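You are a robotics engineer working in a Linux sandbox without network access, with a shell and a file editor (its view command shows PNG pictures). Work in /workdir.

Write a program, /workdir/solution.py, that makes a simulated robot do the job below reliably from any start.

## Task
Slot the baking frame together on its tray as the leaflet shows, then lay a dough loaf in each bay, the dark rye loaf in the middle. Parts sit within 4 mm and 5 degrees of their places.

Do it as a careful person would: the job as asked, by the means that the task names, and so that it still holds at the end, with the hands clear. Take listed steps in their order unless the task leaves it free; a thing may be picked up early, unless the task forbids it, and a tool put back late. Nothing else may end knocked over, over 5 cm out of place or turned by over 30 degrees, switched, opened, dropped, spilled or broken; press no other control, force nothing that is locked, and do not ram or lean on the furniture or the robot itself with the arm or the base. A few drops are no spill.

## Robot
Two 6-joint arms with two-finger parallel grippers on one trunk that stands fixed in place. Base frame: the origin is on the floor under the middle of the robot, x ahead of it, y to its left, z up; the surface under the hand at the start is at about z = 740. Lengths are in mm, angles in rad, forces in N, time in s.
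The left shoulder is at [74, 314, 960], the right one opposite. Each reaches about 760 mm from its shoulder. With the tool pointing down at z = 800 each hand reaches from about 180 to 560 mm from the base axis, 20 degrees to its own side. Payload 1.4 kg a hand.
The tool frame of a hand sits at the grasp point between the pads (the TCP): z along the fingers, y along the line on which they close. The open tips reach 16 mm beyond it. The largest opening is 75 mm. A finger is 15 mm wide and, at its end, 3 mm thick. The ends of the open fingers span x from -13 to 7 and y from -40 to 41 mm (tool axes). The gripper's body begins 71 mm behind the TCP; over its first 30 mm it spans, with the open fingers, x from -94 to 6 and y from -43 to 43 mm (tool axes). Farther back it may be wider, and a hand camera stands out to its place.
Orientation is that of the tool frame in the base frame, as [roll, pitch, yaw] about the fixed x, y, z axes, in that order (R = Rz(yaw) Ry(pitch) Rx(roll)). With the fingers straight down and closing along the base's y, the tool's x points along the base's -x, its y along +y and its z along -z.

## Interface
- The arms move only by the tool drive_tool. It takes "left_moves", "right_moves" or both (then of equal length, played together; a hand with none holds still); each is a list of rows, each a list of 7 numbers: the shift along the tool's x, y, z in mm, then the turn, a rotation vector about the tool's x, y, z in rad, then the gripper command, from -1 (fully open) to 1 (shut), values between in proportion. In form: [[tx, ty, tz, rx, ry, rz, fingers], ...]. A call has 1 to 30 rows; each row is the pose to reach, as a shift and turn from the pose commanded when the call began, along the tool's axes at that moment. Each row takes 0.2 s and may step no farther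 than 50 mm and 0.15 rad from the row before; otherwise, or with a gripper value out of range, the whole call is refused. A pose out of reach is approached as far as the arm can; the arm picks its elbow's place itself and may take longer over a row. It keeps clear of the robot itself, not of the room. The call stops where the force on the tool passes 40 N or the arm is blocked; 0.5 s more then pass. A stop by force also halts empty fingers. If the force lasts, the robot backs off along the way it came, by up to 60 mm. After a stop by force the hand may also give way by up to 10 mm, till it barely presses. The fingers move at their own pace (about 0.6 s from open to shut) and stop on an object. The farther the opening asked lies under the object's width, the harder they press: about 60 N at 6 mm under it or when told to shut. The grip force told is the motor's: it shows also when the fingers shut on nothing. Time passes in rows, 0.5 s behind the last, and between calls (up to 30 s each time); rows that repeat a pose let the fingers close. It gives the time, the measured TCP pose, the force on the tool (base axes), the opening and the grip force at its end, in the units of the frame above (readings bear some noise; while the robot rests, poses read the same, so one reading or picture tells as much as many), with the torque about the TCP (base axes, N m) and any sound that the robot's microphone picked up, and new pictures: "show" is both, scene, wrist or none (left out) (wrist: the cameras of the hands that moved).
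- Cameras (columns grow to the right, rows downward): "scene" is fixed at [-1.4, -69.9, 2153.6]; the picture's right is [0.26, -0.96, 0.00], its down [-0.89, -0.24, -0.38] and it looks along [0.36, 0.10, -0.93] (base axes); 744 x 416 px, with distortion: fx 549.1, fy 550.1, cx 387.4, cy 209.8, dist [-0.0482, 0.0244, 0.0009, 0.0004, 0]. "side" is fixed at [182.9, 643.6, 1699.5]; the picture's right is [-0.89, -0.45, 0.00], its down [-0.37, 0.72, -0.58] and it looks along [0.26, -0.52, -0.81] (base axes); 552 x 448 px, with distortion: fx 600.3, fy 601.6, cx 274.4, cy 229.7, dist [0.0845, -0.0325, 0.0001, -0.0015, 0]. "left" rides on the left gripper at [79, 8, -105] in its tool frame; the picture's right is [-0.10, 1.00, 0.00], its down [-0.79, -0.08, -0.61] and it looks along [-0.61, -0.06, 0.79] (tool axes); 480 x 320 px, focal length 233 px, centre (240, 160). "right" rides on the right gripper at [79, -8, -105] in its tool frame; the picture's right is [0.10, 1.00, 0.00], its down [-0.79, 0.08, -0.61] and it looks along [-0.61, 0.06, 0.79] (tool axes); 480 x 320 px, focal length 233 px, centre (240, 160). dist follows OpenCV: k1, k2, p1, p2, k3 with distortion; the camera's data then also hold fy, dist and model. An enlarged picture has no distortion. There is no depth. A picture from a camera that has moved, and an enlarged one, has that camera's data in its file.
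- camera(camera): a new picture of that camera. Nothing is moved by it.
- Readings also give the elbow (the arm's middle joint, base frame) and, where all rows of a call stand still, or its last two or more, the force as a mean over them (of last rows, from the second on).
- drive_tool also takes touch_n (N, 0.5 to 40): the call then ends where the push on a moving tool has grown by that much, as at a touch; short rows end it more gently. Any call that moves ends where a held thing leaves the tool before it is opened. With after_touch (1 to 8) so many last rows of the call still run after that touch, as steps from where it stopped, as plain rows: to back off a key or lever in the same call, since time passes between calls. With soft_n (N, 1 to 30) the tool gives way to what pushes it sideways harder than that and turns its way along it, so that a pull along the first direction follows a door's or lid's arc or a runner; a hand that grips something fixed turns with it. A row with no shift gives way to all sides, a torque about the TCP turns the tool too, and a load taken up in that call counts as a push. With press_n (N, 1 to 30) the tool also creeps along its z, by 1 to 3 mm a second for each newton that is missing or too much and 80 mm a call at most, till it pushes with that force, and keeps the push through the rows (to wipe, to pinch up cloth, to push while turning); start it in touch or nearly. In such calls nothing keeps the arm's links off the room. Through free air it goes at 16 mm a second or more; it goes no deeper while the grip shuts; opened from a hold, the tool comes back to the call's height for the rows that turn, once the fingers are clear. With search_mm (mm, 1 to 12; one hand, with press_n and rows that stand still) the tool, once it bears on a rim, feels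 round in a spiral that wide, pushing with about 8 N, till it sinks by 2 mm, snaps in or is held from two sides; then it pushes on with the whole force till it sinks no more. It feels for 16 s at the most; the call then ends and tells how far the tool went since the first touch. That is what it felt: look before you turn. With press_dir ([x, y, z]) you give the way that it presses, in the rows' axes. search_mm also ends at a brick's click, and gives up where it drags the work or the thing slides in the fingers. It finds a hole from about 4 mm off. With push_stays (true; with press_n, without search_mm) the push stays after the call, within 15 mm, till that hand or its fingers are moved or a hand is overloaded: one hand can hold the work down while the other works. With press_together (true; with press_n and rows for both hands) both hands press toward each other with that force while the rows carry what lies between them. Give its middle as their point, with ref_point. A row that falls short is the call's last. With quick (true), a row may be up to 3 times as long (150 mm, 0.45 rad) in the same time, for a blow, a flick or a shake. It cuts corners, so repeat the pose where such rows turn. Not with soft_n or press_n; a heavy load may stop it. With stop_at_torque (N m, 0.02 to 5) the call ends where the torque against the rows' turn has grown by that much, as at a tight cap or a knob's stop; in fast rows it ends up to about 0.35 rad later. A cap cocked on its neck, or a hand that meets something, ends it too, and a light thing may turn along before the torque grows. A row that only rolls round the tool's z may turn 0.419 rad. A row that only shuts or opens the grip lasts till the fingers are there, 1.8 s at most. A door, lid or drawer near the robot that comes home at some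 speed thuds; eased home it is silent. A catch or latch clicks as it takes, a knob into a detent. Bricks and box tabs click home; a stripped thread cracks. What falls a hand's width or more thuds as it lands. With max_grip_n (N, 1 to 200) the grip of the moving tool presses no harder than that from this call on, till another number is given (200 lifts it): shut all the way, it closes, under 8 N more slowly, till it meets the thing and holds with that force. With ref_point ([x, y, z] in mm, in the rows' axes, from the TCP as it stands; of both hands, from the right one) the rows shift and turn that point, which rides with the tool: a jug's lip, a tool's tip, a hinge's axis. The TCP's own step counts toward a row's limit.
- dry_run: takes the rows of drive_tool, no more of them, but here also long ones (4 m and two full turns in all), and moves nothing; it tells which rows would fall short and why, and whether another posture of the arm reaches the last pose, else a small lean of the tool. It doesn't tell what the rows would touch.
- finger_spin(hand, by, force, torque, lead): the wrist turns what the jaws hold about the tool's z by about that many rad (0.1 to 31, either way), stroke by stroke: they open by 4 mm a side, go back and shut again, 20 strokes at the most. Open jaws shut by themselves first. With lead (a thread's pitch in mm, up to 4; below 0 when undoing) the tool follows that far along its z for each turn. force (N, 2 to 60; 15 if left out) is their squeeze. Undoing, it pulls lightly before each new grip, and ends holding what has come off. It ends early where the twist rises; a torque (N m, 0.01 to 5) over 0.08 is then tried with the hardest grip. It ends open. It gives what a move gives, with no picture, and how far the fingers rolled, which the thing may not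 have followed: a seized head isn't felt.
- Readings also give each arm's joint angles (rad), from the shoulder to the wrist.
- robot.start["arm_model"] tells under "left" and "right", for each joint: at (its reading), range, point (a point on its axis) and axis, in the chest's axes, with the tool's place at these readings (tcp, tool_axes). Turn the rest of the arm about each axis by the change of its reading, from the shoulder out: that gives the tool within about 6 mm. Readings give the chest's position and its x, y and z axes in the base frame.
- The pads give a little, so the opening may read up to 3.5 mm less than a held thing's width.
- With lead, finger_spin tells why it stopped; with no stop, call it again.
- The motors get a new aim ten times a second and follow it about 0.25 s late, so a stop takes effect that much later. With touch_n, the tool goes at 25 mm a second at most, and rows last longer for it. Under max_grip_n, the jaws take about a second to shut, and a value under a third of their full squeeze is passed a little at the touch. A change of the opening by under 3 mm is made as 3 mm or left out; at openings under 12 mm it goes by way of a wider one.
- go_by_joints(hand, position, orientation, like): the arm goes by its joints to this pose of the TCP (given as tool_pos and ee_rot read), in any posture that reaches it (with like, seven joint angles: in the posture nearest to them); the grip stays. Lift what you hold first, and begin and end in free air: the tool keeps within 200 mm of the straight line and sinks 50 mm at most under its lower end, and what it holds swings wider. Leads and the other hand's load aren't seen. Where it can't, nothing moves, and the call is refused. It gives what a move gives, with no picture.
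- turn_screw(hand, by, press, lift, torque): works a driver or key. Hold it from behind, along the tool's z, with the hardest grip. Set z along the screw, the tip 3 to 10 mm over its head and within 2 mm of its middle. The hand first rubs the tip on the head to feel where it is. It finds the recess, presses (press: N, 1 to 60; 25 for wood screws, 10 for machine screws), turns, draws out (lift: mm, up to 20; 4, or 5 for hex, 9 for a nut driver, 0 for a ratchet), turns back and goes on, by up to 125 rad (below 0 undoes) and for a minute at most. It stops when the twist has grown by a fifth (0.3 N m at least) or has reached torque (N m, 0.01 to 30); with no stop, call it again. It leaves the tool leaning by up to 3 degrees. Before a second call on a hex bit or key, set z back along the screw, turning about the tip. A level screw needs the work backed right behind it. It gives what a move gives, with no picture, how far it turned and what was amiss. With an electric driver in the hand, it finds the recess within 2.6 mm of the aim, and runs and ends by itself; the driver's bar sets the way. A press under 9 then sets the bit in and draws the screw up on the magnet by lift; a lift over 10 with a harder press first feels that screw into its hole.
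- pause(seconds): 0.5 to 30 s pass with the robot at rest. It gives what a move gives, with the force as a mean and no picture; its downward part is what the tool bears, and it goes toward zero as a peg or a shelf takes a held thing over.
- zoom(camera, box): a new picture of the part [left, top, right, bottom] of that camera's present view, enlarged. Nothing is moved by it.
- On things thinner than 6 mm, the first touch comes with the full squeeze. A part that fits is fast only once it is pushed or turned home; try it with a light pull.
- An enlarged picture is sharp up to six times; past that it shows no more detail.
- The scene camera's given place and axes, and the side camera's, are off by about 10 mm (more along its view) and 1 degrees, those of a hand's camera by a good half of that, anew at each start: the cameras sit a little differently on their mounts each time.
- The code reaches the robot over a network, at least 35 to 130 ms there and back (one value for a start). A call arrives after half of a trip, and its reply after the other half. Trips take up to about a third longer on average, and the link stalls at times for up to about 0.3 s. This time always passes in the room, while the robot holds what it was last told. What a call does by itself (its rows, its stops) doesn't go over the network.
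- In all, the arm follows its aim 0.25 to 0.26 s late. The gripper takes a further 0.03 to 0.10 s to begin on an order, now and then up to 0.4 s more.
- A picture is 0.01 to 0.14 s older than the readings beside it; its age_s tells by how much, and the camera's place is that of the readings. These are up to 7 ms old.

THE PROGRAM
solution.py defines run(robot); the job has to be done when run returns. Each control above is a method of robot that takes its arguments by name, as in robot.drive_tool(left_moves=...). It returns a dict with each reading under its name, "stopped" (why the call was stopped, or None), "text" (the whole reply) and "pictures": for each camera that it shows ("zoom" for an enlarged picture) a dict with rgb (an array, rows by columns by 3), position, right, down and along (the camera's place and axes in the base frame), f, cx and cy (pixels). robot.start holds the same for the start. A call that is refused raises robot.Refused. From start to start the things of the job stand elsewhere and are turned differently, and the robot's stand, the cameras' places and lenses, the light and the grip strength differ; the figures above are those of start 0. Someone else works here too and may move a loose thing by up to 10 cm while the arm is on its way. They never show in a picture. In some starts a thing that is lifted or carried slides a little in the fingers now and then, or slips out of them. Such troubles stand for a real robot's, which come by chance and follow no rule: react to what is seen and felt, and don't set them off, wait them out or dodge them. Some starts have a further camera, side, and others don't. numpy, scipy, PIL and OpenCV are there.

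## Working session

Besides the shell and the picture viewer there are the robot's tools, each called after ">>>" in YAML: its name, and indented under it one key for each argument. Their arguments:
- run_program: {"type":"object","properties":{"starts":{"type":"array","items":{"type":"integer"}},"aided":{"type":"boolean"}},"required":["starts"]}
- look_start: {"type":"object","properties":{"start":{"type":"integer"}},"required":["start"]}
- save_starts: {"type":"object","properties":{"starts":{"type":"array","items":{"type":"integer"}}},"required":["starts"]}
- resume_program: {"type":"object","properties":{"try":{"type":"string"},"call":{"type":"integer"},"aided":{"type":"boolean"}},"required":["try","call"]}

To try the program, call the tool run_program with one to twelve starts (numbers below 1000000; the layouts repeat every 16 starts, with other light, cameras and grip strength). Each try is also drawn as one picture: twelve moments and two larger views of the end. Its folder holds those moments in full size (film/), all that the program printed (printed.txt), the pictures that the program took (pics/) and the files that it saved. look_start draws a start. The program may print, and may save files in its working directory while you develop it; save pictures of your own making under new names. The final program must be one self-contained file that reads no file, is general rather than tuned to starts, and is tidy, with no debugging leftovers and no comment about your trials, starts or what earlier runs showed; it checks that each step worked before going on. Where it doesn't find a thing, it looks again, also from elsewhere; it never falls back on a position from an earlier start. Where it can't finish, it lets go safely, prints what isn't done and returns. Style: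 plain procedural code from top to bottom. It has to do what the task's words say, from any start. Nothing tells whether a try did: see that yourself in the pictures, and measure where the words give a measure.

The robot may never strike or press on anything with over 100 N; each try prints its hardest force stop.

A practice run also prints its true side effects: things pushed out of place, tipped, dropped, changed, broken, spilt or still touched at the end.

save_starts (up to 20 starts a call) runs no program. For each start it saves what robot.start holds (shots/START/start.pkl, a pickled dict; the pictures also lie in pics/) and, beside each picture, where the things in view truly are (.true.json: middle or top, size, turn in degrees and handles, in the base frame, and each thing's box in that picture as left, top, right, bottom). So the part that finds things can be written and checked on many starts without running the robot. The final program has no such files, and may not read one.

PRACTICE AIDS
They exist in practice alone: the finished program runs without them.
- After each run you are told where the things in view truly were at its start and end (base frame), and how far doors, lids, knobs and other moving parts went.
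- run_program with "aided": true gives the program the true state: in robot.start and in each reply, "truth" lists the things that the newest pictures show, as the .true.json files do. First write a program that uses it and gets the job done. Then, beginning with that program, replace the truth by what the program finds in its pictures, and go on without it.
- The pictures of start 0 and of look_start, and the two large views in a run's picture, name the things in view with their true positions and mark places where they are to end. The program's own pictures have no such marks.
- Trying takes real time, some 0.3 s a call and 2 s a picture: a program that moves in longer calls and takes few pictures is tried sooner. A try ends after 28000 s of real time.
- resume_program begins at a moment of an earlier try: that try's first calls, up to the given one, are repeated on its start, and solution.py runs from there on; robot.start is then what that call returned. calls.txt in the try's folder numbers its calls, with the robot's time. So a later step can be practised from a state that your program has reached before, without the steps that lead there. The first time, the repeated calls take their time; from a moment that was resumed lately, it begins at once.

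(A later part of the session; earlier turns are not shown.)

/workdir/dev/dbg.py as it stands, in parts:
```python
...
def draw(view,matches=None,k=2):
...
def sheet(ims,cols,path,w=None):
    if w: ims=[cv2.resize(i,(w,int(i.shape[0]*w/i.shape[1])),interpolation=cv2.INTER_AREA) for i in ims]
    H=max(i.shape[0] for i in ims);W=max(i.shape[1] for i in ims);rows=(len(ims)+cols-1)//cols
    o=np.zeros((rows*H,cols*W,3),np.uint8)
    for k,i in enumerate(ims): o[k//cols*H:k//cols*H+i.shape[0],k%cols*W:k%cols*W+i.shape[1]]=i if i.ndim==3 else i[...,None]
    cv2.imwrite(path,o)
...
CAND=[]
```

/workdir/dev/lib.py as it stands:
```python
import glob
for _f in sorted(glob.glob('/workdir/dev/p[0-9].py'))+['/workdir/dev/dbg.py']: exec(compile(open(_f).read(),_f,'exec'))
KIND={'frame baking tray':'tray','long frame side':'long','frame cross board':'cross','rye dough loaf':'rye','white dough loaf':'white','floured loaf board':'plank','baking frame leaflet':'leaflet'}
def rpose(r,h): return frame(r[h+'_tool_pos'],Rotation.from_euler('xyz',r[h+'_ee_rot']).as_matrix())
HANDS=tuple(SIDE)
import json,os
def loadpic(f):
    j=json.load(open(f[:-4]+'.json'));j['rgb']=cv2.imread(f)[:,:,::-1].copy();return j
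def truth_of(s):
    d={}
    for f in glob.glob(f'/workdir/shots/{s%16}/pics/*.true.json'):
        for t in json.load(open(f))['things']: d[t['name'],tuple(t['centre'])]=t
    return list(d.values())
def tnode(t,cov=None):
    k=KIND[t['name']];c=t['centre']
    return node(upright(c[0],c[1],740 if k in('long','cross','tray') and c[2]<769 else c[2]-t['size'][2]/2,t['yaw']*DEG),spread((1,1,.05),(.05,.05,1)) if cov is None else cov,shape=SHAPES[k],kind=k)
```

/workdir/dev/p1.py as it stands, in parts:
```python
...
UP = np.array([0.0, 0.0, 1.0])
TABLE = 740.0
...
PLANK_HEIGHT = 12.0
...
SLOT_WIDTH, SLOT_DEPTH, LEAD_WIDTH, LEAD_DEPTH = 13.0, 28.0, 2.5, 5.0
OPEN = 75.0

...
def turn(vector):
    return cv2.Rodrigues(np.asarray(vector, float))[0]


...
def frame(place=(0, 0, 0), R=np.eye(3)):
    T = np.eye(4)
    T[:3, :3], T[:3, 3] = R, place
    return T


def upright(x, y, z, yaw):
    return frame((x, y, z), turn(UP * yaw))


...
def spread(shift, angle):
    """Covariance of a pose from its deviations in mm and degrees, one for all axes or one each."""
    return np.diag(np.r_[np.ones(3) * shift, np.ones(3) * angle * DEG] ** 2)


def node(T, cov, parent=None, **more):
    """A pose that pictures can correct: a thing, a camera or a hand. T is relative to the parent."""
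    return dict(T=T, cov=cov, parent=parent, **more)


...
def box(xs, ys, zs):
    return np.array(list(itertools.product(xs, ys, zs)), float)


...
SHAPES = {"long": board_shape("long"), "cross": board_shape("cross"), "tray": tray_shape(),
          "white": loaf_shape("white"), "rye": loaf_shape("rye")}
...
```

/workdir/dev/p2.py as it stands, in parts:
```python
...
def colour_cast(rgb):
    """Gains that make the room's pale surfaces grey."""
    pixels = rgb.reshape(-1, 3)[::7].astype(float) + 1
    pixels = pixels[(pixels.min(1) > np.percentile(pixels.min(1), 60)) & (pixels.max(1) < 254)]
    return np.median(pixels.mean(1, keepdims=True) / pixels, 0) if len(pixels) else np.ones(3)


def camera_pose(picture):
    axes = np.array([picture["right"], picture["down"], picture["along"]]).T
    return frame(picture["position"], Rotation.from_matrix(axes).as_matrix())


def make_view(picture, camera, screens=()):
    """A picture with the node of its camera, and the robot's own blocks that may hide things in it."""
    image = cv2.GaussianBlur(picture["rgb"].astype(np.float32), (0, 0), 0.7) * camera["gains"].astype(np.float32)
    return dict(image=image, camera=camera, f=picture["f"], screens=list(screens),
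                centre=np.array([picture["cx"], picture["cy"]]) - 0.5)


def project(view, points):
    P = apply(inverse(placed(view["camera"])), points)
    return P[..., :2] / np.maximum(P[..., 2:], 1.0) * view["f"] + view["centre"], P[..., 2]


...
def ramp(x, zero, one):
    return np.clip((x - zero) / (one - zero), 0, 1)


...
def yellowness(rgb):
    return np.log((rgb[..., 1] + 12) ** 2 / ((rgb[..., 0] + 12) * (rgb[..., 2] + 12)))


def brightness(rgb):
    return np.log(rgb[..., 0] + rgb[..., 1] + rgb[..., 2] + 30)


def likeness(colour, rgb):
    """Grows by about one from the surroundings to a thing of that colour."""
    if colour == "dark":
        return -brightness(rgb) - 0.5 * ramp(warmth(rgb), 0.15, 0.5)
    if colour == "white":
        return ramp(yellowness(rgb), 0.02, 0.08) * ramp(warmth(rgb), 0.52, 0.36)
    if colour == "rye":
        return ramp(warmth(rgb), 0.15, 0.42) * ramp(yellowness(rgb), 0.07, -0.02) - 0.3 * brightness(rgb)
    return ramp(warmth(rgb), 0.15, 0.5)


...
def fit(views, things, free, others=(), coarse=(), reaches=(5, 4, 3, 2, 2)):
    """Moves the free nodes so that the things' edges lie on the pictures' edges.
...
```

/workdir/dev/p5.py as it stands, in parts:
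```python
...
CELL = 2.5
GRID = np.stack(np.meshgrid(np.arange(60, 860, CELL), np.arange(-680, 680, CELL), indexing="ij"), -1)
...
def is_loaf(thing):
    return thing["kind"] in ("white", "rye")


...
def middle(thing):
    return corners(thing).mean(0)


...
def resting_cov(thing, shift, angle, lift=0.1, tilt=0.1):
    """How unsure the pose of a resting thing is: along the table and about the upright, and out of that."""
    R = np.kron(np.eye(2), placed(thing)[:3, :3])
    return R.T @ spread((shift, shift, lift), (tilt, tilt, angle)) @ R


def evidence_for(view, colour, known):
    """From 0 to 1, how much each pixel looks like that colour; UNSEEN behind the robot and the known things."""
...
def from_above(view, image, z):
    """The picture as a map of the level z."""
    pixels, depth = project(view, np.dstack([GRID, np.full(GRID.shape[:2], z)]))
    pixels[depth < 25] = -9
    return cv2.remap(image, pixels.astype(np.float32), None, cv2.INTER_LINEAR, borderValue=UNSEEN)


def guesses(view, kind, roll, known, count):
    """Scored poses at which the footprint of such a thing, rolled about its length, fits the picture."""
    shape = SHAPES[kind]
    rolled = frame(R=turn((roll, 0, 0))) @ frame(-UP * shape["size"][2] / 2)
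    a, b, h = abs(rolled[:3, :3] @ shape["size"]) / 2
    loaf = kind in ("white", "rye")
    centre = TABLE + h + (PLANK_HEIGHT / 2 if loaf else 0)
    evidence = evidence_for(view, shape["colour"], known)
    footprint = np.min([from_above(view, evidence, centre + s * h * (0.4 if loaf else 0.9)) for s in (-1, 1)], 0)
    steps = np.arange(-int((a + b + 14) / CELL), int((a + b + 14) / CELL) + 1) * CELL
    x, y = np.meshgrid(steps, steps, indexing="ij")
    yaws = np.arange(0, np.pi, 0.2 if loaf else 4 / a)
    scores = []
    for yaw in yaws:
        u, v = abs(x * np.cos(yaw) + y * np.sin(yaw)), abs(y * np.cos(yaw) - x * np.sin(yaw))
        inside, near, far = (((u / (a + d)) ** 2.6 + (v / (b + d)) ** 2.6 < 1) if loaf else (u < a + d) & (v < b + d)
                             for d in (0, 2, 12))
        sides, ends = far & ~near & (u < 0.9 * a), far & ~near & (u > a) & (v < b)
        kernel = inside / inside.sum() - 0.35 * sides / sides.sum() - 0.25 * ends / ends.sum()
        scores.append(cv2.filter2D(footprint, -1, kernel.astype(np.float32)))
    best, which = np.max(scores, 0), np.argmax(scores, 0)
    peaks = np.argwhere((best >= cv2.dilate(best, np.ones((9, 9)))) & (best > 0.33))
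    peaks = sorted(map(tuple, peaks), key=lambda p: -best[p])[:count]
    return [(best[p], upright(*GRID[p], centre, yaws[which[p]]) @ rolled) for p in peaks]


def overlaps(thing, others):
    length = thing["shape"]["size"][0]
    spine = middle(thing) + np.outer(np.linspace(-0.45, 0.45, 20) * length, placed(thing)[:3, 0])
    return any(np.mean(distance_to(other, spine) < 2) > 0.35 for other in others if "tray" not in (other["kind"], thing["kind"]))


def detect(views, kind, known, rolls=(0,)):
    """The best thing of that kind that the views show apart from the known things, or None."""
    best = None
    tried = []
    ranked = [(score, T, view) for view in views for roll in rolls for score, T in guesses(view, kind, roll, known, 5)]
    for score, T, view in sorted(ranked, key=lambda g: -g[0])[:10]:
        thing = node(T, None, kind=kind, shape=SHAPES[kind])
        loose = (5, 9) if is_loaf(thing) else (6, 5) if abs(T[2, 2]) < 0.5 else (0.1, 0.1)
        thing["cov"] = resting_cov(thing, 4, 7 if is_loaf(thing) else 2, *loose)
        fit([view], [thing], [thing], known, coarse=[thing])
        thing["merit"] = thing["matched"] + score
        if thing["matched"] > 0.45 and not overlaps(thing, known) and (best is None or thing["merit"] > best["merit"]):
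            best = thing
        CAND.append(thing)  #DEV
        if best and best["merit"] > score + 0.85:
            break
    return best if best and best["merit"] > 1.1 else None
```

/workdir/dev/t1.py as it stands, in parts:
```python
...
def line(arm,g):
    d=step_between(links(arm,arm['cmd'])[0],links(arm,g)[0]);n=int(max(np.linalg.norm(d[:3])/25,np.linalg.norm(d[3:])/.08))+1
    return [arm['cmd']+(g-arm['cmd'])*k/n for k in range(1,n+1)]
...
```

View /workdir/v/a.png

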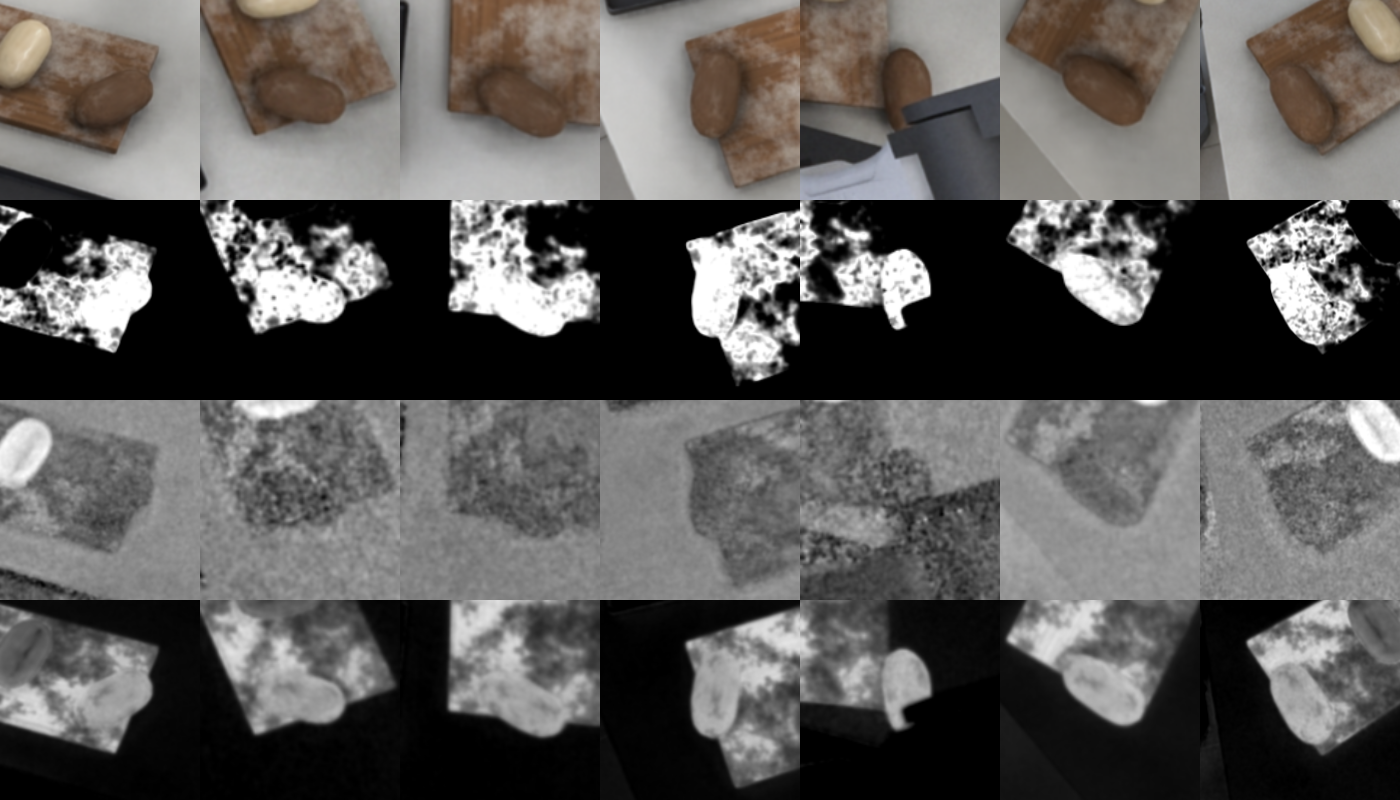

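```bash
cd /workdir && python - <<'E'
s=open('dev/p2.py').read()
s=s.replace("ramp(yellowness(rgb), 0.07, -0.02) - 0.3 * brightness(rgb)","ramp(yellowness(rgb), 0.1, 0.04) * 1.3 * np.log(270 / (rgb[..., 0] + 12))")
open('dev/p2.py','w').write(s)
s=open('dev/p5.py').read()
a=s.index('def guesses');b=s.index('def overlaps')
s=s[:a]+'''def grain(view, z):
    """The direction of the edges in a map of the level z, as cosine and sine of twice their normal's angle."""
    red = np.log(cv2.GaussianBlur(view["image"], (0, 0), 0.8)[..., 0] + 12)
    gx, gy = np.gradient(from_above(view, red, z))
    power = gx ** 2 + gy ** 2 + 0.025 ** 2
    return (gx ** 2 - gy ** 2) / power, 2 * gx * gy / power


def guesses(view, kind, roll, known, count=5):
    """Scored poses at which the footprint of such a thing, rolled about its length, fits the picture."""
    shape = SHAPES[kind]
    rolled = frame(R=turn((roll, 0, 0))) @ frame(-UP * shape["size"][2] / 2)
    a, b, h = abs(rolled[:3, :3] @ shape["size"]) / 2
    loaf = kind in LOAVES
    centre = TABLE + h + (PLANK_HEIGHT / 2 if loaf else 0)
    evidence = evidence_for(view, shape["colour"], known)
    footprint = np.min([from_above(view, evidence, centre + s * h * (0.4 if loaf else 0.9)) for s in (-1, 1)], 0)
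    edges = grain(view, centre) if loaf else ()
    steps = np.arange(-int((a + b + 14) / CELL), int((a + b + 14) / CELL) + 1) * CELL
    x, y = np.meshgrid(steps, steps, indexing="ij")
    yaws = np.arange(0, np.pi, 0.2 if loaf else 4 / a)
    scores = []
    for yaw in yaws:
        u, v = abs(x * np.cos(yaw) + y * np.sin(yaw)), abs(y * np.cos(yaw) - x * np.sin(yaw))
        beyond = np.hypot(np.maximum(u - a + b, 0), v) - b if loaf else np.maximum(u - a, v - b)
        inside, ring = beyond < 0, (beyond > 2) & (beyond < 12)
        sides, ends = ring & (u < 0.9 * a), ring & (v < b)
        score = cv2.filter2D(footprint, -1, inside / inside.sum() - 0.35 * sides / sides.sum() - 0.25 * ends / ends.sum())
        if loaf:
            rim, normal = abs(beyond) < 2.5, np.arctan2(*np.gradient(beyond)[::-1])
            score *= 0.6 + sum(cv2.filter2D(e, -1, f(2 * normal) * rim / rim.sum()) for e, f in zip(edges, (np.cos, np.sin)))
        scores.append(score)
    best, which = np.max(scores, 0), np.argmax(scores, 0)
    peaks = np.argwhere((best >= cv2.dilate(best, np.ones((9, 9)))) & (best > 0.33))
    peaks = sorted(map(tuple, peaks), key=lambda p: -best[p])[:count]
    return [node(upright(*GRID[p], centre, yaws[which[p]]) @ rolled, None, kind=kind, shape=shape, score=best[p], view=view)
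            for p in peaks]


'''+s[b:]
s=s[:s.index('def detect')]+'''def detect(views, kinds, known, rolls=(0,)):
    """The clearest thing of one of those kinds that the views show apart from the known things, or None."""
    best, record = None, 1.15
    ranked = [g for view in views for kind in kinds for roll in rolls for g in guesses(view, kind, roll, known)]
    for thing in sorted(ranked, key=lambda g: -g["score"])[:12]:
        if thing["score"] + 0.88 < record or overlaps(thing, known):
            continue
        loose = (5, 9) if is_loaf(thing) else (6, 5) if abs(thing["T"][2, 2]) < 0.5 else (0.1, 0.1)
        thing["cov"] = resting_cov(thing, 3, 5 if is_loaf(thing) else 2, *loose)
        fit([thing.pop("view")], [thing], [thing], known, coarse=[thing])
        CAND.append(thing)  #DEV
        if thing["matched"] > max(0.45, record - thing["score"]) and not overlaps(thing, known):
            best, record = thing, thing["matched"] + thing["score"]
    return best
'''
s=s.replace('in ("white", "rye")','in LOAVES')
open('dev/p5.py','w').write(s)
E
sed -i 's/^OPEN = 75.0/LOAVES = ("rye", "white")\nOPEN = 75.0/' dev/p1.py
cat > dev/a11.py <<'E'
exec(open('dev/lib.py').read())
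for d in sorted(glob.glob('runs/008_*'))[int(sys.argv[1])::2]:
    z=sorted(glob.glob(d+'/pics/*zoom.png'));s=int(d[14:]);P=[loadpic(f) for f in z];tr=[t for t in truth_of(s) if KIND[t['name']] in SHAPES]
    for c in(0,3):
        cam=node(camera_pose(P[c]),spread((8,8,15),.7),gains=colour_cast(P[c]['rgb']));V=[make_view(p,cam) for p in P[c:c+3]]
        fit(V[:2],[tnode(t) for t in tr if 'dough' not in t['name']],[cam],coarse=[cam])
        known=[];o='';t0=time.time()
        for ks,n in((['tray'],1),(['long','cross'],7),(['white'],3),(['rye'],2)):
          for _ in range(n):
            CAND.clear();t=detect(V[1:],ks,known)
            if t:
                k=t['kind'];e=min(np.linalg.norm(middle(t)[:2]-u['centre'][:2]) for u in tr if KIND[u['name']]==k)
                known.append(t)
                o+=(' %s%d/%d'%(k[0],100*t['matched'],100*t['score']) if k=='rye' or e>8 else k[0])+('!%d '%e if e>8 else '')
            else: o+=' -%d '%(100*max([c['matched']+c['score'] for c in CAND]+[0]));break
        print(s,o,flush=True)
E
export OMP_NUM_THREADS=1; python dev/a11.py 0 > v/o0 & python dev/a11.py 1 >v/o1; wait; cat v/o0 v/o1
```

```text
1 tlclccc -0 ww -0  r88/94 -94 
1 tllcccc -0 ww -0  r87/87 -85 
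12 tlclccc -0 ww -0  r88/91 -97 
12 tlclcc -0 ww -0  r86/93 -0 
25 tclcclc -0 ww -0  r68/73 -106 
25 tllcccc -0 ww -0  r84/79 -73 
3 tclclcc -0 ww -0  r78/96 -89 
3 tllccc -0 ww -0  r90/84 -0 
4 tcclcl -75 ww -0  r59/61!27  -80 
4 tlclcc -0 ww -0  r90/83 -92 
6 tccllcc -0 ww -94  r84/75 -99 
6 tlclcc -0 w w55/102!10  -0  r75/77 -0 
11 tlclccc -0 ww -0  -91 
11  -72 ll -0 w -0  r91/88!11  -0 
18 tcllccc -0 ww -0  r80/78 -87 
18 tllcccc -0 w w91/101!10  -0  r75/69 -82 
29 tcclccl -0 ww -0  r83/89 -86 
29 tllcccc -0 w w83/68!13  -0  r83/77 -92 
31 tlclccc -0 ww -0  r88/92 -92 
31 tllcccc -0 w w87/92!8  -0  r91/90 -85 
5003 tcclclc -0 ww -0  -96 
5003 tllcccc -0 ww -0  -104 
8 tcclccl -0 ww -0  r90/116 -92 
8 tlccclc -0 ww -0  r90/106 -76 
```

```bash
cd /workdir
cat > dev/a6.py <<'E'
exec(open('dev/lib.py').read())
ims=[]
for s,c in((5003,3),(1,0),(31,0),(3,3)):
    z=sorted(glob.glob(f'runs/008_start{s}/pics/*zoom.png'));P=[loadpic(f) for f in z];tr=[t for t in truth_of(s) if KIND[t['name']] in SHAPES]
    cam=node(camera_pose(P[c]),spread((8,8,15),.7),gains=colour_cast(P[c]['rgb']));V=[make_view(p,cam) for p in P[c:c+3]]
    fit(V[:2],[tnode(t) for t in tr if 'dough' not in t['name']],[cam],coarse=[cam]);im=draw(V[0],[],1)
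    B=project(V[0],box((-90,130),(-410,410),(833,893)))[0].round().astype(int)
    for i in range(8):
        for b in(1,2,4):
            if not i&b: cv2.line(im,tuple(B[i].tolist()),tuple(B[i|b].tolist()),(0,255,0),1)
    ims.append(im)
sheet(ims,2,'v/a.png',600)
E
python dev/a6.py
```

```text
(no output)
```

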